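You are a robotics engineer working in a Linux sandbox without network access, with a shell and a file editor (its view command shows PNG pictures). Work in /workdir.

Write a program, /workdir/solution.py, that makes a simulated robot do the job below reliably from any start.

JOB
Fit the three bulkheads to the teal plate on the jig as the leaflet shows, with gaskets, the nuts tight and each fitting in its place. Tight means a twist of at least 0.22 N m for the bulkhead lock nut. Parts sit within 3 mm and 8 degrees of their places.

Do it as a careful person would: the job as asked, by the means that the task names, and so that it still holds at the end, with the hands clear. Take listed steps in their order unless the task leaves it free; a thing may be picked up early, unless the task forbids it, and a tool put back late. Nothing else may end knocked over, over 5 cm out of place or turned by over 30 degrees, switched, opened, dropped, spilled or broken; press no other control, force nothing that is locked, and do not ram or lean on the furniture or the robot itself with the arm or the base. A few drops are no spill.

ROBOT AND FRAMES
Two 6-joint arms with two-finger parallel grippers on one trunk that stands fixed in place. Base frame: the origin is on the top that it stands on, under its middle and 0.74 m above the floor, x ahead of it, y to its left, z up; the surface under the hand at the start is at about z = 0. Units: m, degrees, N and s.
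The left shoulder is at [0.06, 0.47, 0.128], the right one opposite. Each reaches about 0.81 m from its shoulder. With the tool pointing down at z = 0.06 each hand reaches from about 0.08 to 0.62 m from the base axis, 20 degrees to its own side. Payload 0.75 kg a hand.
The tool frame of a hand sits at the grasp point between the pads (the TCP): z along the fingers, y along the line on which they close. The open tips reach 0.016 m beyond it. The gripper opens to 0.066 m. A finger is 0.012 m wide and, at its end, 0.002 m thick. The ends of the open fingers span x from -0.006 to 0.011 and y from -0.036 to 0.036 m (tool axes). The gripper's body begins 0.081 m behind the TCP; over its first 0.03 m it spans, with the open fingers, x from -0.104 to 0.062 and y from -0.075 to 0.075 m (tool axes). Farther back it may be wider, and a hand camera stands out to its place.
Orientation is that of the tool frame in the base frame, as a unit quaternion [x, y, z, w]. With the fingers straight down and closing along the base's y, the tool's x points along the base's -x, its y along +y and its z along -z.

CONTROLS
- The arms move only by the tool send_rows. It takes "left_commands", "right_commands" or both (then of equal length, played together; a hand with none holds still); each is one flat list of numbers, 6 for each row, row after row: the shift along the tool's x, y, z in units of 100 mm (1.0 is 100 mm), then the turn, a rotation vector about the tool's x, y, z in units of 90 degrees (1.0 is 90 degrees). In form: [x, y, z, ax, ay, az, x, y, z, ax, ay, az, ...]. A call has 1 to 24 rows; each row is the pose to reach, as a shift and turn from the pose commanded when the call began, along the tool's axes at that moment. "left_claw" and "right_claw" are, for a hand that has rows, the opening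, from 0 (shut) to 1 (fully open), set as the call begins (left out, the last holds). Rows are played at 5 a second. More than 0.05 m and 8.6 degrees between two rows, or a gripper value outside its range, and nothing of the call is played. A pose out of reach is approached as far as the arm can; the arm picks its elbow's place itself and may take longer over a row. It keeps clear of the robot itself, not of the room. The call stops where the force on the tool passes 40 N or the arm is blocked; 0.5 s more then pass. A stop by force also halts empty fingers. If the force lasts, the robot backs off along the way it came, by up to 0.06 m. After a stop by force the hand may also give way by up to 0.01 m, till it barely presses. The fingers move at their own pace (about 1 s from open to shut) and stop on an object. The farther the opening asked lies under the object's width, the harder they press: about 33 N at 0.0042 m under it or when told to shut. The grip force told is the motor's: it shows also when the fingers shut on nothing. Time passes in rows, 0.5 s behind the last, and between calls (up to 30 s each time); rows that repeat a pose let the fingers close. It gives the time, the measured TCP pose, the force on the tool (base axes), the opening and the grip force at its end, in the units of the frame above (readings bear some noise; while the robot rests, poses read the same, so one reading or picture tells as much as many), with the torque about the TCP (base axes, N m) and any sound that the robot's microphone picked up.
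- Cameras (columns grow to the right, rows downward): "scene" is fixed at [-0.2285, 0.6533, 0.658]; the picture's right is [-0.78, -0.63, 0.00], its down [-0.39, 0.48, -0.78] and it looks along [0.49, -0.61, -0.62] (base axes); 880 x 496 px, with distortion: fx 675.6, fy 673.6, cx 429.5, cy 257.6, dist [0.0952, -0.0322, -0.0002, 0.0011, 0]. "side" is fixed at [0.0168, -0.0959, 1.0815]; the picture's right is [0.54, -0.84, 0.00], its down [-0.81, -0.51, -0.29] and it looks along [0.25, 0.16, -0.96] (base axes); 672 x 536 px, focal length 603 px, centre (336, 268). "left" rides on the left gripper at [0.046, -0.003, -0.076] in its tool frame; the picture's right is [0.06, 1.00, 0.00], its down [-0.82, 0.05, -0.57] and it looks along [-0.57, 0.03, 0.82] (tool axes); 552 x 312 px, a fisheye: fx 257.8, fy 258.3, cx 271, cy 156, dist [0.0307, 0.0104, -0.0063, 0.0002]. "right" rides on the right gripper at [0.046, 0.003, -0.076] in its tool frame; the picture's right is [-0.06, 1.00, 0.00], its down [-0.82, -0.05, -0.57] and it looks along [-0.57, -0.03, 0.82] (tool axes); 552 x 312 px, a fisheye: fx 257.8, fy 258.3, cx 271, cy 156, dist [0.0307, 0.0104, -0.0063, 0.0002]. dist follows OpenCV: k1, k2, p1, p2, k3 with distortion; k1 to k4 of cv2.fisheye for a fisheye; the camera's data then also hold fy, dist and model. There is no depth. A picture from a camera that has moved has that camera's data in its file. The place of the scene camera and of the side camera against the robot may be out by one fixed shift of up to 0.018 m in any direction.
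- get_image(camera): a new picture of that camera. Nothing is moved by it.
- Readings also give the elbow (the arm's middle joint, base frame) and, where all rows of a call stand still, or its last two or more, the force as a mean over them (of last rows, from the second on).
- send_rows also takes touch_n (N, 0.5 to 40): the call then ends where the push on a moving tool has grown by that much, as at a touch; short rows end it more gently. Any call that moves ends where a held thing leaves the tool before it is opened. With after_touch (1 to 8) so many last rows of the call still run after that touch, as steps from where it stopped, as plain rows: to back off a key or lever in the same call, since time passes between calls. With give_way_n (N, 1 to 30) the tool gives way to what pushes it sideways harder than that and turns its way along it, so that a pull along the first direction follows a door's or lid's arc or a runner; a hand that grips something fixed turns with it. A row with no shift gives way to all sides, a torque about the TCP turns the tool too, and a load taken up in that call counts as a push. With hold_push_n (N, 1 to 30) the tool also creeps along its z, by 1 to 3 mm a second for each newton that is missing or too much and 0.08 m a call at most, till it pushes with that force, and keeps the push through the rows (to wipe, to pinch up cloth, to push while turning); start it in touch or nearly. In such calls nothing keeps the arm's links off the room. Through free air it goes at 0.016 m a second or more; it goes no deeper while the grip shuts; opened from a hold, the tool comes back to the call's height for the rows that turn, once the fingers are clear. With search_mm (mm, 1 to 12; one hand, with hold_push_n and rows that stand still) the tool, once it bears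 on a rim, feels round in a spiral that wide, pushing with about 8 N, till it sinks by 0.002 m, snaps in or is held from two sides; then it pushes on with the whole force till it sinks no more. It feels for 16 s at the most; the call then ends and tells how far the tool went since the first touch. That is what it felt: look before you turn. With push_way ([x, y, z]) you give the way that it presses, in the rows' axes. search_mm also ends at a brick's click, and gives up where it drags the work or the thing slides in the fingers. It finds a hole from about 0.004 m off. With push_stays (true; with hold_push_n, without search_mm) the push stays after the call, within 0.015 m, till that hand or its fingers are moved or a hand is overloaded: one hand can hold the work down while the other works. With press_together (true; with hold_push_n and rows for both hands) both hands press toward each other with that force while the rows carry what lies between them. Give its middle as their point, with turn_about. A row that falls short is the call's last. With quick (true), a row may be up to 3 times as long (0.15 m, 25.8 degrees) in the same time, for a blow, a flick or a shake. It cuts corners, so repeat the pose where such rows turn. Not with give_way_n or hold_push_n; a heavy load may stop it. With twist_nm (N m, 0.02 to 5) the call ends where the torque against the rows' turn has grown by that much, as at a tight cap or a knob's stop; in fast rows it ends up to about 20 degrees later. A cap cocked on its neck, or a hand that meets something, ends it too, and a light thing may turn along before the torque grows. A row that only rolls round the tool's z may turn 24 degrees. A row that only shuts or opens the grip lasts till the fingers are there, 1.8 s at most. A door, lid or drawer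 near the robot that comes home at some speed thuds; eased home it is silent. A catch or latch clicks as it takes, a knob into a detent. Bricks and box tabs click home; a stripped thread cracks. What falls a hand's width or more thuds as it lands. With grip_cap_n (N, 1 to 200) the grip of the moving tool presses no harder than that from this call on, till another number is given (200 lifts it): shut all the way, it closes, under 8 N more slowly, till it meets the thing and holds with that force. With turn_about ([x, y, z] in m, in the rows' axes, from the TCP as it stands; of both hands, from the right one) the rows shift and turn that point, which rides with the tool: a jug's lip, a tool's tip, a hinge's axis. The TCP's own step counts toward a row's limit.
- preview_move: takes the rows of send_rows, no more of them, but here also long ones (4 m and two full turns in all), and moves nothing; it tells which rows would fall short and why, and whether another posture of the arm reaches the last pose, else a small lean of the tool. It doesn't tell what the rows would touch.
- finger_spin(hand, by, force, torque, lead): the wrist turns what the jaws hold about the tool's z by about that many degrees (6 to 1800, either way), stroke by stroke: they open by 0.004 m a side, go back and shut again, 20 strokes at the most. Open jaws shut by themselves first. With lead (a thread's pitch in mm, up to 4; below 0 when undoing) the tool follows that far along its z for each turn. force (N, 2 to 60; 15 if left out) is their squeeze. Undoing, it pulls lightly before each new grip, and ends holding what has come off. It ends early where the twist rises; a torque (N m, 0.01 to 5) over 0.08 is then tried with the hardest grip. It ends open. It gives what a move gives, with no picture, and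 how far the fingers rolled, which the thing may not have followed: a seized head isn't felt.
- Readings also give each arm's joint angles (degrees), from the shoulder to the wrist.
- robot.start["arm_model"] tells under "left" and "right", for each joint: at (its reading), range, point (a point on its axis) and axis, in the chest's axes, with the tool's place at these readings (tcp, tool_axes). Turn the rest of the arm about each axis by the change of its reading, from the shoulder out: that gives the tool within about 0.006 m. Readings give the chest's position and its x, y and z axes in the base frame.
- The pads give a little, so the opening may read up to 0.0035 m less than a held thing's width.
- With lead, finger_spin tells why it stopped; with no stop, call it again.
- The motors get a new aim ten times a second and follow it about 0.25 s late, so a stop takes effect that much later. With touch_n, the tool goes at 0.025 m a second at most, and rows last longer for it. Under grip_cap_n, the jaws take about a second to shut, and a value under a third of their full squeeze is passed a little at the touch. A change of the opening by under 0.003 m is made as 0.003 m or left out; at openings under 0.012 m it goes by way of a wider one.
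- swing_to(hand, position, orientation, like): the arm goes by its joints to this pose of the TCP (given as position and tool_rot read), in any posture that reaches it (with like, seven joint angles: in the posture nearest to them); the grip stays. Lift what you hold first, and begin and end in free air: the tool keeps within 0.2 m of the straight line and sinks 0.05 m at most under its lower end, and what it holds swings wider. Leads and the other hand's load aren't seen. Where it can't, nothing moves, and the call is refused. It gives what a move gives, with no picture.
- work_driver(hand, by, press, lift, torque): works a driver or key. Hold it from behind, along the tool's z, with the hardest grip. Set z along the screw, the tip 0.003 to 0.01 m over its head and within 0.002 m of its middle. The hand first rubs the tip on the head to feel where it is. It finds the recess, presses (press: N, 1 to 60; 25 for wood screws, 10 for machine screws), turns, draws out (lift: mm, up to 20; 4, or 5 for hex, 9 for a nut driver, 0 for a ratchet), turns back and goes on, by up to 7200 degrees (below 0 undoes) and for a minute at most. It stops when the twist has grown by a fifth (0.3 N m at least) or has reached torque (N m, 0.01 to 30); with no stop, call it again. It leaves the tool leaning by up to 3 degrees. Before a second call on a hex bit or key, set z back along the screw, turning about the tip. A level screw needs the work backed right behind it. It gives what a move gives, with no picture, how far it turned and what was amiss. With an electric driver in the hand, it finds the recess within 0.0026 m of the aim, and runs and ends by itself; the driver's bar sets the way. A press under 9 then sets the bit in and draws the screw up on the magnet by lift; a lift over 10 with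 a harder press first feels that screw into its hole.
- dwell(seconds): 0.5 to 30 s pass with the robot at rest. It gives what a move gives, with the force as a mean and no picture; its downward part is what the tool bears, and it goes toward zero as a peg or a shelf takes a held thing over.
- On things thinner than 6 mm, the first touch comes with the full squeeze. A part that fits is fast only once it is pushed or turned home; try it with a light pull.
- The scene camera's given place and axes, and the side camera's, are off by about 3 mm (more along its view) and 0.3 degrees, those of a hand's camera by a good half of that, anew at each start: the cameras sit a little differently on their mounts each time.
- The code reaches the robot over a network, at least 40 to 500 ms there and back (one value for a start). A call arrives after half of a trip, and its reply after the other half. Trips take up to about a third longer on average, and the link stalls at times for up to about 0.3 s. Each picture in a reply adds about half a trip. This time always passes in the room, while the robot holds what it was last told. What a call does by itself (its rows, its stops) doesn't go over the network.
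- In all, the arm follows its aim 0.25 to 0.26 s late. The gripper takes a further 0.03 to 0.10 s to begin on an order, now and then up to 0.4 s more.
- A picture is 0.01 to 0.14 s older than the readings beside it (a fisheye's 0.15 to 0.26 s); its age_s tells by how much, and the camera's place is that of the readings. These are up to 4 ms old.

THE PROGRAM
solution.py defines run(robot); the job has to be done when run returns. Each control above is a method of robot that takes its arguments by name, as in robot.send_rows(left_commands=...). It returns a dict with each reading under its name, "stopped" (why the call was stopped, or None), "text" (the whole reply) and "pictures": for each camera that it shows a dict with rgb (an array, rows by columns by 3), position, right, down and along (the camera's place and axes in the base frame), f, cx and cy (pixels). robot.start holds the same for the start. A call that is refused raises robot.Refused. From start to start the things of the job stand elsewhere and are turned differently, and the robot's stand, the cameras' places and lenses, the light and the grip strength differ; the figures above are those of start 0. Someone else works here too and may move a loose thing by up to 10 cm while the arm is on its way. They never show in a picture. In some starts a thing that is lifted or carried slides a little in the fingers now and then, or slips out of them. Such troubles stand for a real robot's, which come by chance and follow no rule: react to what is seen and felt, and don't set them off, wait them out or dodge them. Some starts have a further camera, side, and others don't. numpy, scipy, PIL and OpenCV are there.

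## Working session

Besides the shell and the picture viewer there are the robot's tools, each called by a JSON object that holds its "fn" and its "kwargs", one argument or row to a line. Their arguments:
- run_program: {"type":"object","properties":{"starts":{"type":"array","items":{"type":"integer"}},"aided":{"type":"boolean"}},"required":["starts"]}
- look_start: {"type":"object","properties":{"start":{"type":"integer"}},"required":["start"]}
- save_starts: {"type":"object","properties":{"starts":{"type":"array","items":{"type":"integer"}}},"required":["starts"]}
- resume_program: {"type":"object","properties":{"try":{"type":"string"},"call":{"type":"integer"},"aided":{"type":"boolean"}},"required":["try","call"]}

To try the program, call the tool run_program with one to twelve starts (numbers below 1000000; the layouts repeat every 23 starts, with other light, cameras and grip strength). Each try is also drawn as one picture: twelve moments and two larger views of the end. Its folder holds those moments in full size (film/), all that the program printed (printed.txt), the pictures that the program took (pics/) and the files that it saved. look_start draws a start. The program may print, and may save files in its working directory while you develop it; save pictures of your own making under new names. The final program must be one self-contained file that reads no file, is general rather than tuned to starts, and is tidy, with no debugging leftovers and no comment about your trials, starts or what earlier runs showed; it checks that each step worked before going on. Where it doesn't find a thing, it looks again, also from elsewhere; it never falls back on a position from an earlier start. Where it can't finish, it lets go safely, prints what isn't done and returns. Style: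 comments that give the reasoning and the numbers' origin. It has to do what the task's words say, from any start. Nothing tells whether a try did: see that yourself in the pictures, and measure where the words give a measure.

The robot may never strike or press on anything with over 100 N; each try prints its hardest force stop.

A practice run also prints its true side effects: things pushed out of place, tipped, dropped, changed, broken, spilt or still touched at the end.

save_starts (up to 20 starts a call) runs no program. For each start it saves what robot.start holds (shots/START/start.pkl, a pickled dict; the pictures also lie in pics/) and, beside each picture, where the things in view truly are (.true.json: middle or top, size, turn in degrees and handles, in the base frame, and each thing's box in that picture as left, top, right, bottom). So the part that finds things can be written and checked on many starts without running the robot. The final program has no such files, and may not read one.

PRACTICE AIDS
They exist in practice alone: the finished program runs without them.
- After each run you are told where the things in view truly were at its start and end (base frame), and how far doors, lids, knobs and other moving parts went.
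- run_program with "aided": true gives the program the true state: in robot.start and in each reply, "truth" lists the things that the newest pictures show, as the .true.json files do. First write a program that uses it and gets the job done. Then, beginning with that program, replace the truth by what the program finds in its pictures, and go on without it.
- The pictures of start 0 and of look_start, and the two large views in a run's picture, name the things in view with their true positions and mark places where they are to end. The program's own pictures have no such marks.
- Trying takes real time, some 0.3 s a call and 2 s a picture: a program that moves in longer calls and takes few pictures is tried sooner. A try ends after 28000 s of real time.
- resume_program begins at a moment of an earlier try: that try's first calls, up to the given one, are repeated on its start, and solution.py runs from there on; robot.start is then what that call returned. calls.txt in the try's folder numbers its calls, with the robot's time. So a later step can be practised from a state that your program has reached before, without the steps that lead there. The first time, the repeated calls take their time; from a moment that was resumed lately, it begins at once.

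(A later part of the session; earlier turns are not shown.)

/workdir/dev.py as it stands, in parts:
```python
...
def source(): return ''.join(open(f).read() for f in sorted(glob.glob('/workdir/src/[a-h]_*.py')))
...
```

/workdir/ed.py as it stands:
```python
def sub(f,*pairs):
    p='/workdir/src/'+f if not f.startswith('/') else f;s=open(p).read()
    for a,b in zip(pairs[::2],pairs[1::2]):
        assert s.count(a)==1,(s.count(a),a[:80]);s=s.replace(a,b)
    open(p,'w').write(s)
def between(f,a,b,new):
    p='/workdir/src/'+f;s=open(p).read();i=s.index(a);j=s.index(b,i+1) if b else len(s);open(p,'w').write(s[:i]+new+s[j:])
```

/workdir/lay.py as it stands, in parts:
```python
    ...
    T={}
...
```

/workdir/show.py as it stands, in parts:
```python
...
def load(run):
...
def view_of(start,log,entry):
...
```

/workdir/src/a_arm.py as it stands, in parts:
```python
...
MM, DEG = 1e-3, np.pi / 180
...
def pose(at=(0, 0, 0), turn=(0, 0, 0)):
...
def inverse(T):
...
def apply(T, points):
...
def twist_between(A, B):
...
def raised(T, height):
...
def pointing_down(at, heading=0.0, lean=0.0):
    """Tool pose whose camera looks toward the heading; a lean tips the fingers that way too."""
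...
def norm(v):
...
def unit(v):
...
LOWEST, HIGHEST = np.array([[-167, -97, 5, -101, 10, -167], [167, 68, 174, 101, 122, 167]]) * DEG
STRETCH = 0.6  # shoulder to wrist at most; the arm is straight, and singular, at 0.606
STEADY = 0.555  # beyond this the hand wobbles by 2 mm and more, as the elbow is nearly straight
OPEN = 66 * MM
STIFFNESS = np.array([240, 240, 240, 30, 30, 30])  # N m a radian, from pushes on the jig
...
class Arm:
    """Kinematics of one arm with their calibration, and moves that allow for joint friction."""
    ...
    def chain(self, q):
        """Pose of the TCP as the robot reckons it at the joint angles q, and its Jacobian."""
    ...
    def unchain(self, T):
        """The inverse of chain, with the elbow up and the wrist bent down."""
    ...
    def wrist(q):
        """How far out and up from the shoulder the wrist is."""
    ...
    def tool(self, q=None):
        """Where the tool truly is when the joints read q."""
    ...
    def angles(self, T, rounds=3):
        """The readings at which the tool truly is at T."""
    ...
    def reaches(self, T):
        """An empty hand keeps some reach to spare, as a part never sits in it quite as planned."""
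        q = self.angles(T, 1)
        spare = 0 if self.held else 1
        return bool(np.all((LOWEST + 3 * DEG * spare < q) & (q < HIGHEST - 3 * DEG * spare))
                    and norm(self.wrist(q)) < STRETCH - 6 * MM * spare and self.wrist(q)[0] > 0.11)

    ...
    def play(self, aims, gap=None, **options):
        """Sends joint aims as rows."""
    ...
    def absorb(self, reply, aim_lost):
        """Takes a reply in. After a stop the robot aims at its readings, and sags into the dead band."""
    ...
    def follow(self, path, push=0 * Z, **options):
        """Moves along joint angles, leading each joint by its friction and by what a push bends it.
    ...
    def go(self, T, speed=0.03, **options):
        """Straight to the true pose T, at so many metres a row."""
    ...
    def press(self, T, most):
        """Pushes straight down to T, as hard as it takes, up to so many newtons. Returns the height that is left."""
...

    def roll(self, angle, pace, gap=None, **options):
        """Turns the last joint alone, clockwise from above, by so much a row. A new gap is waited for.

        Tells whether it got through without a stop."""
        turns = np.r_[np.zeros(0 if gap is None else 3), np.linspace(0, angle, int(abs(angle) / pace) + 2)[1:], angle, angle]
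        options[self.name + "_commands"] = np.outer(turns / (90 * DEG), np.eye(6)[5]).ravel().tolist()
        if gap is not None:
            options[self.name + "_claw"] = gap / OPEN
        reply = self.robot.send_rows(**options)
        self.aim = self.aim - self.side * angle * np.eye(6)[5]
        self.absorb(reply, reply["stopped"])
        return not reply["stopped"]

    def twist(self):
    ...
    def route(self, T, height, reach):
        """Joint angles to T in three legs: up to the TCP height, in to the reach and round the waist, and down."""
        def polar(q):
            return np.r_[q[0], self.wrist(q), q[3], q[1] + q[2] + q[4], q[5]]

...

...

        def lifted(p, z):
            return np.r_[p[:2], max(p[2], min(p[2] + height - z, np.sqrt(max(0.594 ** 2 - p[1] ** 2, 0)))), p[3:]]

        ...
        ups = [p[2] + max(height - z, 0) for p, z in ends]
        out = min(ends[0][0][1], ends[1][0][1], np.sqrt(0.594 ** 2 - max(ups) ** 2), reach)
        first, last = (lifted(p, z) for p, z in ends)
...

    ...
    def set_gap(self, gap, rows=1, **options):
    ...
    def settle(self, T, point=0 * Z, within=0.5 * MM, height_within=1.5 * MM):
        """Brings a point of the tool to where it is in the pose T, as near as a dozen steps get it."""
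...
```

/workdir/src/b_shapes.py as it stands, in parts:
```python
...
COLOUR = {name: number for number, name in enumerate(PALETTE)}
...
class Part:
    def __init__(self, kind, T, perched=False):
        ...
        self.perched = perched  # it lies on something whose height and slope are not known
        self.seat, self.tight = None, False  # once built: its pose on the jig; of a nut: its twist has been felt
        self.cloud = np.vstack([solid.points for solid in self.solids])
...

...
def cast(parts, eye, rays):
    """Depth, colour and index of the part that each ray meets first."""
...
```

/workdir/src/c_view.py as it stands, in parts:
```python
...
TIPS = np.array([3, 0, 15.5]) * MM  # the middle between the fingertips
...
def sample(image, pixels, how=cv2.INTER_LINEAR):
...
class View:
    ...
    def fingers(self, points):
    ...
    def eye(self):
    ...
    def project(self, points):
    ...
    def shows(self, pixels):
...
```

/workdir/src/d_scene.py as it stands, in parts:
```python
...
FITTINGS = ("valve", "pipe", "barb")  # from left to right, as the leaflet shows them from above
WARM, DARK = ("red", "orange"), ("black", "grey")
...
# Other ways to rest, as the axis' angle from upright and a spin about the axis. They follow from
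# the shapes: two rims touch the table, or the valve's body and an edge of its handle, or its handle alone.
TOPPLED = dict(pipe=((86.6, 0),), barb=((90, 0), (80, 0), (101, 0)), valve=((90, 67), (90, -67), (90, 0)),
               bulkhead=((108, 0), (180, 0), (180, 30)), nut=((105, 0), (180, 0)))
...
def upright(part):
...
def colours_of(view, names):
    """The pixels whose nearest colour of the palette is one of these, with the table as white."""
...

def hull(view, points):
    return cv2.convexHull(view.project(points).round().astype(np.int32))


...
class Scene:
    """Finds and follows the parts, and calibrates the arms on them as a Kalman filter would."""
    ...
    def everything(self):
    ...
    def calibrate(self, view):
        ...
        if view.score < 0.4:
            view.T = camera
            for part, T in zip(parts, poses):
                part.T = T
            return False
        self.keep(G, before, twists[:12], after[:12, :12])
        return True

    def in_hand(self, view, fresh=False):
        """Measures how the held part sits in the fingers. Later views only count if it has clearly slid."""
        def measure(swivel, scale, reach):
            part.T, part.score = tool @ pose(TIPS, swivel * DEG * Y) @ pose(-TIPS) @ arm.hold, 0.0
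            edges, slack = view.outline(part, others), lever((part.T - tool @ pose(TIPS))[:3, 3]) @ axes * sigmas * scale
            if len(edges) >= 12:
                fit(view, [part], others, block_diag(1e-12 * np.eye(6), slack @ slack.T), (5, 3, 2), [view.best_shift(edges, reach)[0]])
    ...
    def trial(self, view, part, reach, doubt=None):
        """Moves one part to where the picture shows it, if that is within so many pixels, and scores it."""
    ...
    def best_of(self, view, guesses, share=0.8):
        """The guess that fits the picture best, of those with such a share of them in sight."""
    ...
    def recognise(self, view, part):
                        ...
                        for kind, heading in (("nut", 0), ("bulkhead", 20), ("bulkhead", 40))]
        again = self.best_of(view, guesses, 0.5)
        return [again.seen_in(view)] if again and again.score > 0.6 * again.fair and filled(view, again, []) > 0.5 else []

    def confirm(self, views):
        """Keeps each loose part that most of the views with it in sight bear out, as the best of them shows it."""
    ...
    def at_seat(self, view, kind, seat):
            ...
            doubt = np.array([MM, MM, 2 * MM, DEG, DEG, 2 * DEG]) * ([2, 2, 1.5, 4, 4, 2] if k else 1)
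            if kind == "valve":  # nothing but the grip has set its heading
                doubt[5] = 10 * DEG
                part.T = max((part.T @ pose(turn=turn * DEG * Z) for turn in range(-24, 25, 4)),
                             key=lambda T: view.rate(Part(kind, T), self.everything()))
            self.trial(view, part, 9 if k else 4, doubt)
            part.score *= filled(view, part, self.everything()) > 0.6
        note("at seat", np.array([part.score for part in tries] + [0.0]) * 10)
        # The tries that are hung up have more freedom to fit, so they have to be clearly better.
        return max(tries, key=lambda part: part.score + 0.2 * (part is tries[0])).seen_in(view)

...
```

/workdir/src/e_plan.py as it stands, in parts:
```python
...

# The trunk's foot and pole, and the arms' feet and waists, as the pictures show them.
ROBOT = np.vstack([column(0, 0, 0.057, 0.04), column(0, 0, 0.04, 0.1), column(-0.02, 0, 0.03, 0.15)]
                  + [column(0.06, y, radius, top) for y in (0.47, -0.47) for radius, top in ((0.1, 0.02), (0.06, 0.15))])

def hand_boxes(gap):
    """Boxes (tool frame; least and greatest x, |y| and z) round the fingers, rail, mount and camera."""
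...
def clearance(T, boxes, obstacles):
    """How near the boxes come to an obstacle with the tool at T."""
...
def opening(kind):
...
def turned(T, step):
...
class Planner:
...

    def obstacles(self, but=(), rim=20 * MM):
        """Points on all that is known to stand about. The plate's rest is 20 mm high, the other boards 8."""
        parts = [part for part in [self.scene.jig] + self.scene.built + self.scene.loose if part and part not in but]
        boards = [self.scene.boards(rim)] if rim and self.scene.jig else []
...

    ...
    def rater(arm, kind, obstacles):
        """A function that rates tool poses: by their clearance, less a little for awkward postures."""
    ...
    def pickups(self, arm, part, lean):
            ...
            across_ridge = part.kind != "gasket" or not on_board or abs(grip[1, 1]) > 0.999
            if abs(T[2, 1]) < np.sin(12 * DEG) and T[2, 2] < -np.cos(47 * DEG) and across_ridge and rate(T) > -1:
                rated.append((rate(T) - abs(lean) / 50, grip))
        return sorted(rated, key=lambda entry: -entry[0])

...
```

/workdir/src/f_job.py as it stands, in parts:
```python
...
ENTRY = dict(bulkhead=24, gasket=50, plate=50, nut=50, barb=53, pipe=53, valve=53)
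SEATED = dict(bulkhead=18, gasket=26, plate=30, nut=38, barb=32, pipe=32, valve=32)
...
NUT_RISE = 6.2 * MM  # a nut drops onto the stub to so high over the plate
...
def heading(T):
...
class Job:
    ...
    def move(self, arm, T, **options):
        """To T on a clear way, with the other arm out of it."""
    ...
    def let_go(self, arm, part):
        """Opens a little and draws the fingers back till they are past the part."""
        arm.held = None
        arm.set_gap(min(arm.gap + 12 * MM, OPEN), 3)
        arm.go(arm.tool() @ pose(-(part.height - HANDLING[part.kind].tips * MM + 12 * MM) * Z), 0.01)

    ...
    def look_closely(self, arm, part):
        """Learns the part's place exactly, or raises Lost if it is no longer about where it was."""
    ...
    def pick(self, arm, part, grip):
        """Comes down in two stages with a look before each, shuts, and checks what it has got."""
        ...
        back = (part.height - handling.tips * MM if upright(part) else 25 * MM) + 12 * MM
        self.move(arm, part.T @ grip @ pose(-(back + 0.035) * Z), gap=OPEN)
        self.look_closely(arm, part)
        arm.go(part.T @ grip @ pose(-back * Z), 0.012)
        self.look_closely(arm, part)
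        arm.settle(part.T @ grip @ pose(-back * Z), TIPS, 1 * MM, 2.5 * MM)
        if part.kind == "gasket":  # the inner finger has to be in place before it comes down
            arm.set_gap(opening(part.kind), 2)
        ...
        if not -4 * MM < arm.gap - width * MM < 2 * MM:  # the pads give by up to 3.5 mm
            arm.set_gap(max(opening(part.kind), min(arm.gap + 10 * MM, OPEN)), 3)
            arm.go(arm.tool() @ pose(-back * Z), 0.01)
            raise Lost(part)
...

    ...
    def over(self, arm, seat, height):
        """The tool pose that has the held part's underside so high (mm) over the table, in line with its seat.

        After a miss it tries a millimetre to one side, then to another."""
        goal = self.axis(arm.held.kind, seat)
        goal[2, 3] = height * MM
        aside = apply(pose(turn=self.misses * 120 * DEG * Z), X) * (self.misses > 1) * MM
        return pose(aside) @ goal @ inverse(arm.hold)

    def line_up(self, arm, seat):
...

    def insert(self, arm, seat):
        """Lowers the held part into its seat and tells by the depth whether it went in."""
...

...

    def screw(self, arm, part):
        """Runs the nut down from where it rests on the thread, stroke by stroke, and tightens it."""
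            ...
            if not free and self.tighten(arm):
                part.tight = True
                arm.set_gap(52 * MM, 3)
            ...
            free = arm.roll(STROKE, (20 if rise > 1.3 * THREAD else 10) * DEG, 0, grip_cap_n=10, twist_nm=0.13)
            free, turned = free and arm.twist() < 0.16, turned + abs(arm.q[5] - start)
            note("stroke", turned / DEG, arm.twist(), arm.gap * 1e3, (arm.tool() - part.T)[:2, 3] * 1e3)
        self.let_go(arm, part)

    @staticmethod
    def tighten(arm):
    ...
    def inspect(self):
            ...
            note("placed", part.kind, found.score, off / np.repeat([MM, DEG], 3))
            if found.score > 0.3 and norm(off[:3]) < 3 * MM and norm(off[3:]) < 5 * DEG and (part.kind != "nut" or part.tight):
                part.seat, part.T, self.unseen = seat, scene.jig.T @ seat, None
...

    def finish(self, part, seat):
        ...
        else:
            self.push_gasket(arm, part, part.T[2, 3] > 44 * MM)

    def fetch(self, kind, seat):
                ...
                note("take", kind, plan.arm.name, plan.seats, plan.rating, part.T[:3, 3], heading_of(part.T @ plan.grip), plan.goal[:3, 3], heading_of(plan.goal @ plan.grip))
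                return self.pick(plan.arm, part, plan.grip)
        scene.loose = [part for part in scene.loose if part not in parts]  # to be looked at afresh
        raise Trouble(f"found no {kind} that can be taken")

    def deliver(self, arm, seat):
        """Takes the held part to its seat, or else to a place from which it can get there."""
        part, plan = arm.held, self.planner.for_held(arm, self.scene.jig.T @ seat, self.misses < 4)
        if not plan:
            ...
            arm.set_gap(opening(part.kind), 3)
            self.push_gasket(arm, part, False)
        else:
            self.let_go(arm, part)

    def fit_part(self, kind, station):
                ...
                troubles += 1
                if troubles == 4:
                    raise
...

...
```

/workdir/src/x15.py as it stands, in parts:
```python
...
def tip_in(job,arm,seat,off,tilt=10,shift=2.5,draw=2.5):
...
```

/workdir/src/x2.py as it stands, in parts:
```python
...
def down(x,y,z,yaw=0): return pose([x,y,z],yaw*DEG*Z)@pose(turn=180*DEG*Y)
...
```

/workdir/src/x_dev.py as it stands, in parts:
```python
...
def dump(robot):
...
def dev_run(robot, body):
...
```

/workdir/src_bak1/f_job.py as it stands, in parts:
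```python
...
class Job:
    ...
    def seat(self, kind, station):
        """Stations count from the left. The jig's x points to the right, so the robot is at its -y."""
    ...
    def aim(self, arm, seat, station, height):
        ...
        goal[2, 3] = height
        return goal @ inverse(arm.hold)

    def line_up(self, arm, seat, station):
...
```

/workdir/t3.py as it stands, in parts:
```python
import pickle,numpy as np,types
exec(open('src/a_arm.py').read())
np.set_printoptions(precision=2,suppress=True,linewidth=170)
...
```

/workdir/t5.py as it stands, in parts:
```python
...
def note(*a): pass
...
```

```bash
cd /workdir && cat > src/x16.py <<'E'
def body(job):
    arm=job.arms[0];res=[]
    def ask(T):
        q=arm.unchain(T)
        if not arm.reaches(T): return None
        st=twist_between(np.eye(4),inverse(arm.chain(arm.aim)[0])@T)/np.repeat([.1,90*DEG],3)
        r=job.robot.robot.preview_move(left_commands=st.tolist())
        t=' | '.join(l for l in r['text'].split('\n') if not l.startswith(('left_','right_','chest','t:')))
        res.append((T,t));return t
    def search(f,lo,hi):
        for _ in range(4):
            m=(lo+hi)/2;t=ask(f(m))
            if t is None or 'short' in t.replace('fall short','').replace('falls short','') or 'body' in t: lo=m
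            else: hi=m
    for h0,hs in ((-90,range(-150,-29,30)),(10,(-30,0,30,60)),(-190,(-240,-210,-180))):
        arm.follow([arm.angles(pointing_down([.1,.24,.2],-90*DEG))]);arm.follow([arm.angles(pointing_down([.1,.24,.2],h0*DEG))])
        for h in hs:
            for z in (.028,.07):
                for lean in (0,):
                    search(lambda r:pointing_down([.06,.47-r,z],h*DEG,lean*DEG),.10,.20)
                    for a in (0,70): search(lambda r:pointing_down([r*np.cos(a*DEG),r*np.sin(a*DEG),z],h*DEG,lean*DEG),.06,.16)
    pickle.dump(res,open('res.pkl','wb'));print(len(res));print(*list({t[:200]:0 for T,t in res})[:5],sep='\n')
def run(robot): dev_run(robot,body)
E
python mk.py x16
```

```text
(no output)
```

{"fn": "run_program", "kwargs": {
  "starts": [8],
  "aided": true
}}

```text
start 8: the program ran to its end; ended at 98 s after 294 calls; force stops 0; side effects: none; picture: runs/030_start8/film.png
truly, at the start (base frame, m): bulkhead plate middle [0.281, 0.331, 0.024], turned -90.0 degrees; small bulkhead middle [0.364, 0.208, 0.016], turned -170.0 degrees; bulkhead gasket middle [0.306, 0.059, 0.019], turned -81.0 degrees; small bulkhead middle [0.09, 0.33, 0.016], turned -138.0 degrees; bulkhead gasket middle [0.318, -0.01, 0.019], turned -81.0 degrees; small bulkhead middle [-0.003, 0.217, 0.016], turned 82.0 degrees; bulkhead gasket middle [0.329, -0.079, 0.019], turned -81.0 degrees; drain valve middle [0.348, -0.231, 0.044], turned 26.0 degrees; overflow pipe middle [0.162, -0.307, 0.048], turned -135.0 degrees; return barb middle [0.416, 0.067, 0.037], turned -19.0 degrees; bulkhead lock nut middle [0.01, -0.113, 0.008], turned 158.0 degrees; bulkhead lock nut middle [0.322, -0.464, 0.008], turned -73.0 degrees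; bulkhead lock nut middle [0.108, -0.134, 0.008], turned 140.0 degrees; gasket board middle [0.318, -0.01, 0.009], turned -81.0 degrees; plate rest middle [0.281, 0.331, 0.01], turned -90.0 degrees; bulkhead leaflet middle [0.59, 0.002, 0.133], turned -88.0 degrees
truly, at the end (base frame, m): bulkhead plate middle [0.281, 0.331, 0.024], turned -90.0 degrees; small bulkhead middle [0.364, 0.208, 0.016], turned -170.0 degrees; bulkhead gasket middle [0.306, 0.059, 0.019], turned -81.0 degrees; small bulkhead middle [0.09, 0.33, 0.016], turned -138.0 degrees; bulkhead gasket middle [0.318, -0.01, 0.019], turned -81.0 degrees; small bulkhead middle [-0.003, 0.217, 0.016], turned 82.0 degrees; bulkhead gasket middle [0.329, -0.079, 0.019], turned -81.0 degrees; drain valve middle [0.348, -0.231, 0.044], turned 26.0 degrees; overflow pipe middle [0.162, -0.307, 0.048], turned -135.0 degrees; return barb middle [0.416, 0.067, 0.037], turned -19.0 degrees; bulkhead lock nut middle [0.01, -0.113, 0.008], turned 158.0 degrees; bulkhead lock nut middle [0.322, -0.464, 0.008], turned -73.0 degrees; bulkhead lock nut middle [0.108, -0.134, 0.008], turned 140.0 degrees; gasket board middle [0.318, -0.01, 0.009], turned -81.0 degrees; plate rest middle [0.281, 0.331, 0.01], turned -90.0 degrees; bulkhead leaflet middle [0.59, 0.002, 0.133], turned -88.0 degrees
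288
left hand would fall short: row 1 (row 1: the arm would meet the robot's body; short by 0.037 m and 12.0 degrees; no clear posture reaches the last pose from here; it does with the tool turned by [26.
every row is in reach
left hand would fall short: row 1 (row 1: the arm would meet the robot's body; short by 0.022 m and 7.0 degrees; no clear posture reaches the last pose from here; it does with the tool turned by [13.0
left hand would fall short: row 1 (row 1: the arm would meet the robot's body; short by 0.015 m and 5.0 degrees; no clear posture reaches the last pose from here; it does with the tool turned by [13.0
left hand would fall short: row 1 (row 1: the arm would meet the robot's body; short by 0.057 m and 12.0 degrees; another posture of the arm reaches the last pose)
```

```bash
cd /workdir && cat > t33.py <<'E'
from dev import *
exec(source())
res=pickle.load(open('runs/030_start8/res.pkl','rb'));tab={}
boxes=hand_boxes(OPEN)
for T,t in res:
    p=T[:3,3];h=round(heading(T)/DEG)
    key=('base',) if abs(p[0]-.06)<1e-6 and p[1]>.25 else ('trunk',round(np.arctan2(p[1],p[0])/DEG))
    r=.47-p[1] if key[0]=='base' else np.hypot(*p[:2])
    e=tab.setdefault(key+(round(p[2],3),),{}).setdefault(h,[0,9,None])
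    if 'every row' in t:
        if r<e[1]: e[1]=r
    elif r>e[0]: e[0]=r;e[2]=clearance(T,boxes,ROBOT)
for k,v in tab.items():
    print(k,' '.join(f"h{h}:{e[0]*1e3:.0f}-{e[1]*1e3:.0f}"+(f"({e[2]*1e3:.0f})" if e[2] is not None else '') for h,e in sorted(v.items())))
E
python t33.py
```

```text
('base', np.float64(0.028)) h-180:169-175(29) h-150:169-175(27) h-120:156-163(27) h-90:131-138(17) h-60:144-150(17) h-30:169-175(27) h0:169-175(29) h30:169-175(29) h60:156-163(0) h120:150-156(0) h150:169-175(29)
('trunk', 0, np.float64(0.028)) h-180:116-122(6) h-150:85-91(0) h-120:98-104(0) h-90:98-104(0) h-60:98-104(0) h-30:79-85(0) h0:72-79(0) h30:72-79(0) h60:98-104(0) h120:98-104(0) h150:72-79(0)
('trunk', 70, np.float64(0.028)) h-180:98-104(0) h-150:85-91(0) h-120:122-129(0) h-90:85-91(0) h-60:91-98(0) h-30:98-104(0) h0:98-104(0) h30:85-91(0) h60:72-79(0) h120:91-98(0) h150:98-104(0)
('base', np.float64(0.07)) h-180:150-156(23) h-150:156-163(22) h-120:138-144(20) h-90:119-125(5) h-60:125-131(8) h-30:150-156(16) h0:156-163(29) h30:156-163(22) h60:144-150(1) h120:125-131(1) h150:144-150(10)
('trunk', 0, np.float64(0.07)) h-180:98-104(1) h-150:72-79(1) h-120:72-79(0) h-90:79-85(0) h-60:79-85(0) h-30:0-66 h0:0-66 h30:0-66 h60:72-79(0) h120:79-85(0) h150:0-66
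('trunk', 70, np.float64(0.07)) h-180:79-85(0) h-150:91-98(1) h-120:116-122(1) h-90:0-66 h-60:72-79(0) h-30:79-85(0) h0:79-85(0) h30:0-66 h60:66-72(0) h120:72-79(0) h150:79-85(0)
```

```bash
cd /workdir && awk '/== plate/,/== nut 0/' runs/028_start3/notes.txt | grep -vE "calibrated|press [05]" | cut -c1-150 | head -50; for s in 0 2 4 5 6 9 10 11 13; do awk '/== plate/,/== nut 0/' runs/028_start$s/notes.txt | grep -B8 inserted | grep "line up" | tail -1| cut -c1-120; done
```

```text
#605 p115 == plate 1
#605 p115 take plate left True 1.97 [0.284 0.245 0.020] h-60/l0 [0.211 -0.001 0.030] h-90/l0
#609 p116 closely ('plate', np.float64(0.89)) [0.4 2.3 0.1]
#611 p117 closely ('plate', np.float64(0.9)) [0.303 -0.604 0.013]
#617 p117 gripped plate 57.20 32.90 [-0.2 -0.8 -1.3]
#619 p118 hold 0.71 0.83 [0.1 0.1 -0.3 -0.1 -0.1 0.1]
#624 p120 line up 0.53 0.83 [-1.8 1.1 -20.8 -0.0 -0.0 0.1]
#638 p121 line up 0.40 0.83 [0.3 0.5 -1.5 -0.6 -0.1 0.2]
#641 p122 line up 0.54 0.83 [0.8 -0.9 0.3 -0.1 -0.1 -0.2]
#644 p123 line up 0.54 0.83 [-0.3 0.2 -0.6 0.1 0.1 0.1]
#648 p123 inserted 19.92
#653 p125 line up 0.52 0.77 [0.2 2.5 -21.6 -0.0 0.1 -0.0]
#657 p126 line up 0.51 0.77 [0.2 -0.0 -0.7 -0.8 -0.2 -0.1]
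#661 p126 press 10 [0.5 -2.2 19.9 -0.4 -0.2 0.1] [-0.2 1.9 7.8]
#662 p126 inserted 19.90
#667 p128 line up 0.73 0.84 [-1.5 3.4 -19.7 -0.1 0.3 0.2]
#671 p129 line up 0.40 0.84 [-0.3 -0.3 -1.2 -0.8 -0.0 0.0]
#675 p129 press 10 [0.4 -1.0 19.9 -0.4 -0.1 -0.0] [1.7 -5.2 11.5]
#676 p129 press 15 [0.4 -1.0 19.9 -0.4 -0.2 0.1] [1.6 -2.9 14.9]
#677 p129 inserted 19.90
#682 p131 line up 0.53 0.80 [-0.4 1.4 -21.7 -0.0 0.1 0.0]
#684 p132 line up 0.58 0.80 [-0.0 0.3 0.5 -0.3 -0.0 0.1]
#687 p132 press 10 [0.5 -1.3 19.7 -0.4 0.1 0.1] [0.0 1.3 8.9]
#688 p132 press 15 [0.4 -1.2 19.7 -0.3 -0.2 -0.0] [1.5 -1.8 18.8]
#689 p132 press 20 [0.4 -1.1 19.6 -0.3 -0.2 0.0] [-0.1 1.6 17.2]
#690 p132 inserted 19.56
#690 p132 to spot [0.390 0.360 0.000] h-90/l0
#699 p133 set down -0.34
#701 p133 take plate left True 1.95 [0.390 0.360 0.000] h-90/l0 [0.211 -0.001 0.030] h-90/l0
#704 p134 closely ('plate', np.float64(0.91)) [-0.4 -1.8 0.1]
#706 p135 closely ('plate', np.float64(0.91)) [0.500 0.202 0.010]
#712 p135 gripped plate 57.20 33.10 [-0.8 -0.3 -0.9]
#714 p136 hold 0.82 0.84 [-0.1 0.1 0.2 -0.2 -0.1 0.1]
#719 p138 line up 0.65 0.84 [-0.9 3.6 -21.4 0.1 0.1 -0.0]
#727 p139 line up 0.51 0.84 [0.4 -0.2 -1.3 -0.5 0.0 0.1]
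#731 p139 inserted 20.14
#736 p141 line up 0.61 0.82 [0.5 1.7 -22.4 -0.1 0.0 -0.1]
#738 p142 line up 0.47 0.82 [0.2 0.4 -0.4 -0.4 -0.2 -0.1]
#742 p142 press 10 [0.4 -1.8 20.8 -0.4 -0.1 -0.0] [-1.8 4.0 7.4]
#743 p142 inserted 20.81
#748 p144 line up 0.61 0.84 [2.0 3.2 -20.8 0.1 0.1 -0.0]
#754 p145 line up 0.51 0.84 [-0.2 0.1 -1.0 -0.4 -0.3 0.0]
#758 p145 press 10 [-0.6 -0.3 20.7 -0.2 -0.1 -0.1] [-2.8 8.3 5.8]
#759 p145 press 15 [-0.4 2.8 1.8 1.5 0.4 0.0] [-0.4 2.1 -2.9]
#760 p145 press 15 [-0.4 2.7 0.5 0.4 -0.1 -0.0] [-3.4 10.0 8.5]
#761 p145 inserted 0.50
#766 p146 at seat [9.4 9.4 9.4 3.5 3.2 0.0]
#766 p146 placed plate 0.94 [-0.6 0.4 0.3 -0.1 -0.2 -0.0]
#766 p146 TRUE plate [0.207, 0.001, 0.034] tilt 0 yaw -90.0
#766 p146 == nut 0
#343 p72 line up 0.46 0.87 [-0.1 0.1 0.1 0.0 0.1 -0.1]
#300 p64 line up 0.55 0.86 [0.3 0.5 -0.6 0.3 0.1 0.2]
#286 p66 line up 0.23 0.87 [-0.5 0.1 0.5 -0.3 -0.3 -0.1]
#458 p134 line up 0.63 0.85 [0.0 0.1 0.1 -0.0 -0.0 -0.1]
#746 p209 line up 0 0.88 [0.1 -0.3 0.3 0.1 -0.4 0.2]
#279 p62 line up 0.67 0.84 [-0.5 -0.1 -0.4 -0.4 0.3 -0.3]
#436 p85 line up 0 0.90 [-0.0 -0.4 0.7 -0.4 0.1 0.1]
#343 p72 line up 0.73 0.88 [-0.4 -0.2 -0.1 0.0 0.3 0.1]
#335 p81 line up 0.52 0.83 [-0.1 -0.4 -0.4 0.1 -0.2 0.2]
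```

```bash
cd /workdir && cat > e1.py <<'E'
from ed import *
sub('a_arm.py','''    def roll(self, angle, pace''','''    def feel_in(self, T):
        """Lets the robot feel round for the hole that the held part just misses. Returns the height left to T."""
        try:
            self.play([self.aim] * 2, hold_push_n=6, search_mm=4, push_way=(-self.tool()[2, :3]).tolist())
        except Stopped:  # which is also how it ends when the part has sunk in
            pass
        self.absorb(self.reply, True)
        return (self.tool() - T)[2, 3]

    def roll(self, angle, pace''',
'''STEADY = 0.555  # beyond this the hand wobbles by 2 mm and more, as the elbow is nearly straight
''','''STEADY = 0.555  # beyond this the hand wobbles by 2 mm and more, as the elbow is nearly straight
''',
'np.sqrt(max(0.594 ** 2 - p[1] ** 2, 0))','np.sqrt(max(ROOMY_STRETCH ** 2 - p[1] ** 2, 0))',
'np.sqrt(0.594 ** 2 - max(ups) ** 2)','np.sqrt(ROOMY_STRETCH ** 2 - max(ups) ** 2)',
'''STRETCH = 0.6  # shoulder to wrist at most; the arm is straight, and singular, at 0.606
''','''STRETCH, ROOMY_STRETCH = 0.6, 0.594  # shoulder to wrist at most, and with some to spare; the arm is straight at 0.606
''',
'''norm(self.wrist(q)) < STRETCH - 6 * MM * spare''','''norm(self.wrist(q)) < (ROOMY_STRETCH if spare else STRETCH)''')

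sub('d_scene.py','valve=((90, 67), (90, -67), (90, 0)),','valve=((90, 67), (90, -67), (90, 0), (54, 0)),',
'''# the shapes: two rims touch the table, or the valve's body and an edge of its handle, or its handle alone.''',
'''# the shapes: two rims touch the table, or the valve's handle does, alone or with the body or the foot.''',
'''def hull(view, points):''','''def handle_in_view(view, T):
    """For a valve at T, how many more points along its handle show red than not."""
    points = apply(T, np.linspace([29.7, 0, 33], [29.7, 0, 77], 23) * MM)
    pixels = view.project(points)
    pixels = pixels[view.shows(pixels) & (cast([Part("valve", T)], view.eye, unit(points - view.eye))[1] == COLOUR["red"])]
    return (2.0 * sample(colours_of(view, WARM), pixels[None], cv2.INTER_NEAREST) - 1).sum() if len(pixels) else 0


def hull(view, points):''',
'''        view.T = camera
        return part.score

    def blobs''','''        view.T = camera
        return part.score

    def find_handle(self, view, part, doubt=None):
        """A standing valve's body fits the picture at any heading, so its handle is sought all round."""
        if part.kind == "valve" and upright(part):
            turns = np.arange(-180, 180, 3) * DEG
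            reds = np.array([handle_in_view(view, part.T @ pose(turn=turn * Z)) for turn in turns])
            best = np.exp(1j * turns)[reds > 0.8 * reds.max()]
            part.T = part.T @ pose(turn=np.angle(best.sum()) * Z)
            part.score = self.trial(view, part, 4, doubt) * (reds.max() > 0)

    def blobs''',
'''        again = self.best_of(view, guesses, 0.5)
''','''        again = self.best_of(view, guesses, 0.5)
        if again:
            self.find_handle(view, again)
''',
'''            if kind == "valve":  # nothing but the grip has set its heading
                doubt[5] = 10 * DEG
                part.T = max((part.T @ pose(turn=turn * DEG * Z) for turn in range(-24, 25, 4)),
                             key=lambda T: view.rate(Part(kind, T), self.everything()))
            self.trial(view, part, 9 if k else 4, doubt)
''','''            self.trial(view, part, 9 if k else 4, doubt)
            self.find_handle(view, part, doubt)
            # Red on the orange ring makes hardly any edge, so a seated gasket is known mainly by its colour.
            part.score += 0.2 * (kind == "gasket" and k == 0)
''')

sub('b_shapes.py','''self.seat, self.tight = None, False  # once built: its pose on the jig; of a nut: its twist has been felt''',
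'''self.seat, self.felt = None, False  # once built: its pose on the jig, and that it was felt to be home''')

sub('e_plan.py','''((0.1, 0.02), (0.06, 0.15))])''','''((0.1, 0.02), (0.088, 0.15))])''',
'''# The trunk's foot and pole, and the arms' feet and waists, as the pictures show them.''',
'''# The trunk's foot and pole as the pictures show them, the arms' feet, and how far the robot keeps off their waists.''',
'''lie on

    def obstacles''','''lie on
        self.barred = []  # tool poses to which the robot would not go

    def obstacles''',
'''            if abs(T[2, 1]) < np.sin(12 * DEG) and T[2, 2] < -np.cos(47 * DEG) and across_ridge and rate(T) > -1:
''','''            barred = any(norm(twist_between(T, other) / np.repeat([20 * MM, 25 * DEG], 3)) < 1 for other in self.barred)
            if abs(T[2, 1]) < np.sin(12 * DEG) and T[2, 2] < -np.cos(47 * DEG) and across_ridge and not barred and rate(T) > -1:
''')

sub('f_job.py','''        arm.set_gap(min(arm.gap + 12 * MM, OPEN), 3)
''','''        arm.set_gap(max(opening(part.kind), min(arm.gap + 10 * MM, OPEN)), 3)
''',
'''        """Opens a little and draws the fingers back till they are past the part."""''','''        """Opens and draws the fingers back till they are past the part."""''',
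'''        self.move(arm, part.T @ grip @ pose(-(back + 0.035) * Z), gap=OPEN)
        self.look_closely(arm, part)
''','''        self.move(arm, part.T @ grip @ pose(-(back + 0.035) * Z), gap=OPEN)
        planned = part.T
        self.look_closely(arm, part)
        if norm(twist_between(planned, part.T)[3:]) > 25 * DEG:  # that calls for a new plan
            return
''',
'''        """The tool pose that has the held part's underside so high (mm) over the table, in line with its seat.

        After a miss it tries a millimetre to one side, then to another."""
''','''        """The tool pose that has the held part's underside so high (mm) over the table, in line with its seat."""
''',
'''        aside = apply(pose(turn=self.misses * 120 * DEG * Z), X) * (self.misses > 1) * MM
        return pose(aside) @ goal @ inverse(arm.hold)
''','''        return goal @ inverse(arm.hold)
''',
'''self.misses < 4)''','''self.misses < 2)''',
'''and (part.kind != "nut" or part.tight):''','''and part.felt:''',
'''                return self.pick(plan.arm, part, plan.grip)
        scene.loose = [part for part in scene.loose if part not in parts]  # to be looked at afresh
''','''                try:
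                    return self.pick(plan.arm, part, plan.grip)
                except Stopped:
                    self.planner.barred.append(part.T @ plan.grip)
                    raise
        scene.loose, self.planner.barred = [part for part in scene.loose if part not in parts], []  # to start afresh
''',
'''                if troubles == 4:''','''                if troubles == 6:''',
'''            self.push_gasket(arm, part, part.T[2, 3] > 44 * MM)''','''            self.push_gasket(arm, part, (90, 0, 45, 135))''',
'''            self.push_gasket(arm, part, False)
        else:
''','''            self.push_gasket(arm, part, (0,))
        else:
            part.felt = True
''',
'''part.tight = True''','''part.felt = True''',
'''            free, turned = free and arm.twist() < 0.16, turned + abs(arm.q[5] - start)
            note("stroke", turned / DEG, arm.twist(), arm.gap * 1e3, (arm.tool() - part.T)[:2, 3] * 1e3)
''','''            free, turned = free and arm.twist() < 0.16, turned + abs(arm.q[5] - start)
            note("stroke", turned / DEG, arm.twist(), arm.gap * 1e3, (arm.tool() - part.T)[:2, 3] * 1e3)
            if arm.gap < 34 * MM:  # that is the bare stub
                break
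''')
between('f_job.py','    def insert(self','    def screw(self','''    def tip_in(self, arm, seat):
        """Leads a bulkhead's flange into its pocket, which leaves it less than a millimetre.

        Tilted by 10 degrees, one corner dips in 2.5 mm clear of the wall. Drawn as far the other way,
        it nests in the pocket's corner and so centres the flange, which is then levelled."""
        def tilted(out, tilt, draw, depth):
            corner = flange[:3, 3] + 25 * MM * out
            return pose(corner + (draw * out - depth * Z) * MM, tilt * DEG * np.cross(Z, out)) @ pose(-corner) @ level

        level = self.over(arm, seat, ENTRY["bulkhead"])
        flange, rate = level @ arm.hold, self.planner.rater(arm, "bulkhead", self.planner.obstacles([self.scene.jig], None))
        out = max((T[:3, 1] for T in turned(flange, 60)), key=lambda out: rate(tilted(out, 10, 0, 5)))
        stages = ((10, -2.5, -4), (10, -2.5, 4.3), (10, 2.5, 5.3), (0, 1, 6.3))
        arm.go(tilted(out, *stages[0]), 0.005)
        arm.settle(tilted(out, *stages[0]), apply(inverse(level), flange[:3, 3] + 25 * MM * out), 0.7 * MM)
        arm.follow([arm.angles(tilted(out, *stage)) for a, b in zip(stages, stages[1:]) for stage in np.linspace(a, b, 6)[1:]])
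        note("tipped", out @ level[:3, :3], twist_between(flange, arm.tool() @ arm.hold) / np.repeat([MM, DEG], 3))

    def insert(self, arm, seat):
        """Lowers the held part into its seat and tells by the depth whether it went in."""
        kind = arm.held.kind
        if kind == "gasket":  # as low as the inner finger can go, which is to the top of the stub
            T = self.over(arm, seat, ENTRY[kind])
            T = raised(T, 50.5 * MM - apply(T, TIPS)[2])
            arm.go(T, 0.004)
            arm.settle(T, arm.hold[:3, 3], 0.5 * MM, 0.6 * MM)
            return True
        if kind == "bulkhead":
            self.tip_in(arm, seat)
        # Only lightly, since a part that has missed would be pushed askew in the fingers.
        rests = SEATED[kind] + NUT_RISE / MM * (kind == "nut")
        T, halfway = self.over(arm, seat, rests), (ENTRY[kind] - rests) / 2 * MM
        left = arm.press(raised(T, -3 * MM), 0) - 3 * MM
        note("inserted", left * 1e3)
        if left > min(halfway / 1.5, 4 * MM):
            left = arm.feel_in(T)
            note("felt", left * 1e3, twist_between(T, arm.tool())[:2] * 1e3, arm.reply["stopped"])
        if left < halfway and kind in FITTINGS:  # a firm push takes it home
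            note("firmly", arm.press(raised(T, -8 * MM), 15) * 1e3 - 8)
        return left < halfway

    def push_gasket(self, arm, part, turns):
        """The gasket clings to the stub; a fingertip on either side slides it down.

        One that hangs askew jams unless a finger meets its high side, hence the turns of the hand."""
        def tips_at(height, turn):
            T = pointing_down(np.r_[part.T[:2, 3], height * MM], facing + arm.side * turn * DEG, lean)
            return T @ pose(-TIPS - 2 * MM * X)  # the lowest bit of the slanted fingertips

        facing, lean = heading(arm.tool()), np.arccos(min(-arm.tool()[2, 2], 1))
        arm.go(raised(arm.tool(), max(58 * MM - apply(arm.tool(), TIPS)[2], 0)), 0.01)
        for turn in turns:
            arm.go(tips_at(60, turn), 0.01, gap=35 * MM)
            arm.settle(tips_at(60, turn), TIPS, 0.8 * MM)
            left = arm.press(tips_at(44, turn), 15)
            part.felt = left < 2 * MM and arm.press(tips_at(30.8, turn), 25) < 2.5 * MM
            note("pushed", turn, left * 1e3, str(part.felt), (arm.tool() - tips_at(30.8, turn))[2, 3] * 1e3)
            arm.go(tips_at(65, turn), 0.01)
            if part.felt:
                return

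''')
E
python e1.py && python t24.py 028 2>&1 | cut -c1-200 | head -24
```

```text
0 gas0 l h-74/l0 0:23 0:20 0:19 5:17 10:14 10:9 10:4 STOP  | p52 0.70  | 0.60 5.3 -8.2 -6.9
0 gas1 l h-74/l0 0:23 0:20 0:20 5:19 10:12 10:6 10:-1  | p59 0.69  | 0.43 -0.4 -0.3 -0.5
0 gas2 r h76/l0 0:22 0:21 5:19 10:15 10:11 10:8 STOP  | p65 0.67  | 0.33 1.3 -0.7 0.1
2 gas0 l h-76/l0 0:24 0:21 0:20 5:15 5:12 5:8 5:5 5:1 5:1  | p43 0.74  | 0.44 1.9 -0.3 0.3
2 gas1 r h90/l0 0:23 0:21 5:17 5:17 10:10 10:3 10:2 15:-0  | p50 0.82  | 0.44 1.1 0.3 0.2
2 gas2 r h75/l0 0:23 0:21 5:15 5:11 5:6 5:0  | p56 0.81  | 0.35 1.7 -0.3 0.2
3 gas0 l h-75/l0 0:22 0:21 5:21 10:21 15:6 15:-1  | p98 0.68  | 0.33 -0.8 -0.4 -0.3
3 gas1 r h105/l0 0:22 0:21 5:20 10:19 15:19 20:19 25:19  | p105 0.72  | 0.78 20.0 -20.6 -5.0
3 gas2 r h75/l0 0:23 0:22 5:19 5:17 10:11 10:5 STOP  | p114 0.77  | 0.40 0.5 0.7 -0.0
4 gas0 r h91/l0 0:24 0:20 0:20 5:18 10:14 10:9 10:4 10:1 10:0  | p42 0.67  | 0.41 1.7 0.5 -0.0
4 gas1 r h76/l0 0:23 0:20 5:18 10:18 15:18 20:18 STOP  | p48 0.83  | 0.80 18.4 -17.5 4.0
4 gas2 r h61/l0 0:22 0:21 5:20 10:18 15:14 15:8 15:-0  | p57 0.72  | 0.23 2.2 0.1 0.6
5 gas0 l h-75/l0 0:22 0:20 5:16 5:14 10:9 10:1  | p43 0.75  | 0.28 2.7 0.5 -0.4
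5 gas1 r h135/l0 0:24 0:20 0:19 5:18 10:15 10:12 15:4 15:4 20:-1  | p51 0.76  | 0.26 0.2 -0.1 0.3
5 gas2 l h-120/l0 0:23 0:20 0:19 5:16 5:15 10:6 STOP  | p125 0.75  | 0.22 0.1 0.4 -0.5
6 gas0 r h90/l0 0:24 0:21 0:20 5:19 10:12 10:6 10:-1  | p189 0.75  | 0.34 0.5 0.5 0.0
6 gas1 r h75/l0 0:24 0:22 5:20 10:14 10:9 10:0  | p195 0.83  | 0.37 3.3 -0.5 -0.3
6 gas2 r h60/l0 0:22 0:21 5:17 5:13 5:10 5:6 5:0  | p202 0.81  | 0.48 -0.6 0.1 -0.2
7 gas0 r h30/l0 0:22 0:21 5:19 10:13 10:7 STOP  | p88 0.56  | 0.27 0.8 0.8 0.1
9 gas0 l h-74/l0 0:22 0:20 5:18 10:16 10:13 10:10 10:8 STOP  | p40 0.68  | 0.32 3.1 0.1 0.1
9 gas1 l h-74/l0 0:22 0:19 5:17 5:14 10:10 10:-1  | p48 0.75  | 0.49 1.2 -1.0 -0.8
9 gas2 r h91/l0 0:22 0:22 5:20 10:17 10:15 15:6 STOP  | p55 0.74  | 0.39 0.8 0.4 0.4
10 gas0 l h-91/l0 0:25 0:22 0:21 5:19 10:17 15:12 15:7 15:4 15:-0  | p40 0.70  | 0.36 2.4 -0.4 -0.4
10 gas1 r h74/l0 0:24 0:21 5:20 10:19 15:19 STOP  | p46 0.84  | 0.59 17.0 -21.4 5.6
```

```bash
cd /workdir && cat > e2.py <<'E'
from ed import *
sub('f_job.py','''            left = arm.press(tips_at(44, turn), 15)
            part.felt = left < 2 * MM and arm.press(tips_at(30.8, turn), 25) < 2.5 * MM
            note("pushed", turn, left * 1e3, str(part.felt), (arm.tool() - tips_at(30.8, turn))[2, 3] * 1e3)
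''','''            part.felt = arm.press(tips_at(30.8, turn), 25) < 2.5 * MM
            note("pushed", turn, str(part.felt), (arm.tool() - tips_at(30.8, turn))[2, 3] * 1e3)
''')
E
python e2.py; cat show.py dev.py src/x13.py | cut -c1-260; awk '/== valve/,0' runs/028_start5/notes.txt | grep -E "closely|placed|TRUE|take|at seat" | head -16 | cut -c1-150
```

```text
# show.py RUN idx,idx,... [scale] [cols] [crop x0,y0,x1,y1] 
from dev import *
import raw
exec(source())
def load(run):
    run=glob.glob(f'/workdir/runs/{run}*')[0] if not run.startswith('/') else run
    start,log,views=pickle.load(open(run+'/log.pkl','rb'));F=raw.files(run)[-len(views):]
    for f,e in zip(F,views): log[e[0]-1][2]['pictures'][e[1]]['file']=f
    return start,log,views
def view_of(start,log,entry):
    call,name,q,gap,snap=entry[:5]
    a=Arm(types.SimpleNamespace(start=start),name);a.gap=gap;pic=dict(log[call-1][2]['pictures'][name])
    if 'rgb' not in pic: pic['rgb']=cv2.imread(pic['file'])[...,::-1].copy()
    a.mount=inverse(a.chain(a.q)[0])@camera_pose(start['pictures'][name])
    if name not in MOUNTS.setdefault(id(start),{}):
        a.given_mount=a.mount;a.gap=OPEN;Scene.find_mount(View(start['pictures'][name],a,a.q,a.mount));MOUNTS[id(start)][name]=a.mount;a.gap=gap
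    a.mount=entry[5] if len(entry)>5 else MOUNTS[id(start)][name]
    v=View(pic,a,q,a.mount);parts=[];v.truth=log[call-1][2].get('truth')
    if snap:
        v.T=snap[0]
        for k,T,sc in snap[1]: p=Part(k,T);p.score=sc;parts.append(p)
    return v,parts
MOUNTS={}
if __name__=='__main__':
    start,log,views=load(sys.argv[1]);ims=[];sc=float(sys.argv[3]) if len(sys.argv)>3 else 1
    idx=[int(i) for i in sys.argv[2].split(',')]
    for i in idx:
        v,parts=view_of(start,log,views[i])
        if 'g' in sys.argv[6:]: v.light=v.light**.55
        im=draw(v,parts if 'r' not in sys.argv[6:] else [],scale=sc,text=False)
        if len(sys.argv)>5 and sys.argv[5]!='-': x0,y0,x1,y1=[int(int(z)*sc) for z in sys.argv[5].split(',')];im=im[y0:y1,x0:x1].copy()
        ims.append(im)
    mont(ims,'v/a.png',int(sys.argv[4]) if len(sys.argv)>4 else 3,1,[str(i) for i in idx])
import pickle,types,time,glob,sys,numpy as np,cv2
from mont import mont
from lay import things
np.set_printoptions(precision=2,suppress=True,linewidth=180)
NAMES={'bulkhead plate':'plate','small bulkhead':'bulkhead','bulkhead gasket':'gasket','drain valve':'valve','overflow pipe':'pipe','return barb':'barb','bulkhead lock nut':'nut','bulkhead leaflet':'leaflet','gasket board':'gboard','fitting board':'fboard','pl
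def truth(s):
    T={(t['name'],tuple(np.round(t['centre'],2))):t for t in things(s%23)+(things(s%23+23) if s%23+23<40 else [])}
    return [(NAMES[t['name']],np.array(t['centre']),t) for t in T.values() if t['name'] in NAMES]
def source(): return ''.join(open(f).read() for f in sorted(glob.glob('/workdir/src/[a-h]_*.py')))
def bgr(view): return np.clip(255*view.light**(1/2.2),0,255).astype(np.uint8)[...,::-1].copy()
def draw(view,parts,others=None,scale=1,text=True):
    im=cv2.resize(bgr(view),None,fx=scale,fy=scale,interpolation=cv2.INTER_CUBIC)
    for p in parts:
        e=view.outline(p,parts if others is None else others)
        for u in e['pixel']: cv2.circle(im,tuple((((u+.5)*scale-.5)*16).astype(int)),10,(0,255,0),-1,cv2.LINE_AA,4)
        if len(e) and text: cv2.putText(im,f'{p.kind[:3]}{p.score:.2f}',tuple((e['pixel'].mean(0)*scale+[8,0]).astype(int)),0,.4,(255,0,255),1)
    return im
def body(job):
    try:
        if not job.scene.jig: job.look_for(COUNT)
        for kind,k in STEPS[len(job.scene.built):]:
            job.fit_part(kind,k);note('TRUE',tr(DEV['views'][-1],kind))
        print('ALL DONE')
    except Trouble as t: print('FAILED',t);note('FAILED',str(t))
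    job.clear_off()
def run(robot): dev_run(robot,body)
#997 p212 take valve left True 1.80 [0.094 -0.065 -0.002] h-12/l0 [0.208 0.135 0.032] h-30/l0
#1000 p213 closely ('valve', np.float64(0.46)) [1.7 -4.3 2.5]
#1002 p214 closely ('valve', np.float64(0.47)) [-0.4 0.1 0.5]
#1032 p218 at seat [5.2 4.9 2.7 2.3 2.3 0.0]
#1032 p218 placed valve 0.52 [1.1 -0.7 0.7 -0.9 -1.6 -6.4]
#1034 p219 at seat [4.6 5.2 5.0 2.3 1.5 0.0]
#1034 p219 placed valve 0.46 [-0.0 -0.4 1.1 -0.8 0.3 5.4]
#1034 p219 take valve left True 1.99 [0.208 0.134 0.033] h-25/l1 [0.208 0.135 0.032] h-30/l0
#1037 p220 closely ('valve', np.float64(0.49)) [1.1 -0.5 1.0]
#1039 p221 closely ('valve', np.float64(0.45)) [1.1 -0.5 -0.4]
#1076 p225 at seat [5.6 5.8 5.4 2.4 2.0 0.0]
#1076 p225 placed valve 0.56 [0.8 -0.6 0.9 -1.0 -1.4 -6.9]
#1078 p226 at seat [4.7 4.9 4.8 2.2 0.0 0.0]
#1078 p226 placed valve 0.47 [-0.0 -0.2 1.2 -0.6 0.3 15.0]
#1078 p226 take valve left True 1.98 [0.208 0.135 0.033] h-15/l1 [0.208 0.135 0.032] h-30/l0
#1081 p227 closely ('valve', np.float64(0.52)) [1.4 -0.6 0.3]
```

```bash
cd /workdir && cat > t34.py <<'E'
# find_handle on saved pictures with a standing loose valve, from a wrong heading
import show
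from show import *
import builtins
show.note=lambda *a:None
for run in sys.argv[1:]:
    start,log,views=load(run);S=Scene(types.SimpleNamespace(start=start),[Arm(types.SimpleNamespace(start=start),n) for n in('left','right')]);out=[]
    S.doubt*=.01
    for i,e in enumerate(views):
        if not e[4]: continue
        vs=[T for k,T,sc in e[4][1] if k=='valve']
        if not vs or norm(vs[0][:3,3]-e[4][0][:3,3])>.27 or len(out)>9: continue
        v,parts=view_of(start,log,e);p=[p for p in parts if p.kind=='valve'][0]
        t=[t for t in v.truth or [] if t['name']=='drain valve']
        if not t or v.gap<.06 or not upright(p) or v.shows(v.project(p.points())).mean()<.8: continue
        v.arm=S.arms[e[1]=='right'];v.arm.mount=e[5];S.loose=[o for o in parts if o is not p]
        h0=np.arctan2(p.T[1,0],p.T[0,0])/DEG;p.T=p.T@pose(turn=100*DEG*Z);t0=time.time()
        S.trial(v,p,10);S.find_handle(v,p);h=np.arctan2(p.T[1,0],p.T[0,0])/DEG
        out.append(f"p{i}:{t[0].get('turn',t[0].get('yaw'))}/{h0:.0f}/{h:.0f}({p.score:.2f})")
    print(run,' '.join(out),f'{time.time()-t0:.2f}s')
E
python t34.py 028_start5 028_start0 028_start3 028_start4 028_start9 028_start10 028_start11 028_start13 2>&1 | tail -20
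```

```text
028_start5 p33:-159.0/111/112(0.68) p127:-159.0/109/108(0.59) p155:-159.0/109/116(0.49) p203:-159.0/-162/110(0.70) p204:-159.0/-162/-50(0.00) p208:-159.0/-162/112(0.63) p213:-159.0/-163/110(0.80) p214:-159.0/-170/107(0.73) p218:-171.0/180/97(0.71) p219:-171.0/-175/100(0.76) 0.28s
028_start0 p86:83.0/-9/-6(0.62) p110:83.0/-7/-7(0.90) p111:83.0/-7/-7(0.86) p114:147.0/61/59(0.69) p115:147.0/61/59(0.74) p120:-92.0/-179/179(0.72) 0.29s
028_start3 p237:8.0/-81/-80(0.65) p238:8.0/-81/-81(0.63) p241:-2.0/-90/-92(0.88) p242:-2.0/-92/-92(0.87) p246:-92.0/-180/178(0.77) 0.26s
028_start4 p99:-127.0/142/-119(0.00) p100:-127.0/142/-115(0.00) p110:-66.0/-179/-98(0.00) p118:-146.0/123/125(0.73) p119:-146.0/123/125(0.65) p123:-94.0/-179/177(0.73) 0.27s
028_start9 p124:-152.0/118/121(0.67) p125:-152.0/118/120(0.72) p129:-91.0/-179/-179(0.73) 0.27s
028_start10 p177:177.0/85/86(0.77) p178:177.0/85/173(0.00) p179:177.0/85/86(0.81) p182:-177.0/96/94(0.72) p183:-177.0/95/94(0.69) p196:-97.0/179/172(0.72) p197:-97.0/179/174(0.73) 0.29s
028_start11 p84:-162.0/105/-156(0.00) p85:-162.0/105/-142(0.00) p139:-162.0/106/108(0.81) p140:-162.0/107/108(0.82) p143:-158.0/110/112(0.74) p144:-158.0/111/113(0.71) p153:115.0/25/25(0.76) p154:115.0/25/25(0.76) p160:-91.0/180/178(0.76) 0.28s
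028_start13 p67:150.0/62/58(0.64) p129:150.0/58/151(0.00) p130:150.0/57/60(0.72) p133:-177.0/92/94(0.77) p134:-177.0/95/96(0.57) p139:-100.0/180/170(0.76) p140:-100.0/172/171(0.78) p141:-100.0/169/170(0.81) p142:-100.0/169/171(0.74) p146:-99.0/180/171(0.78) 0.27s
```

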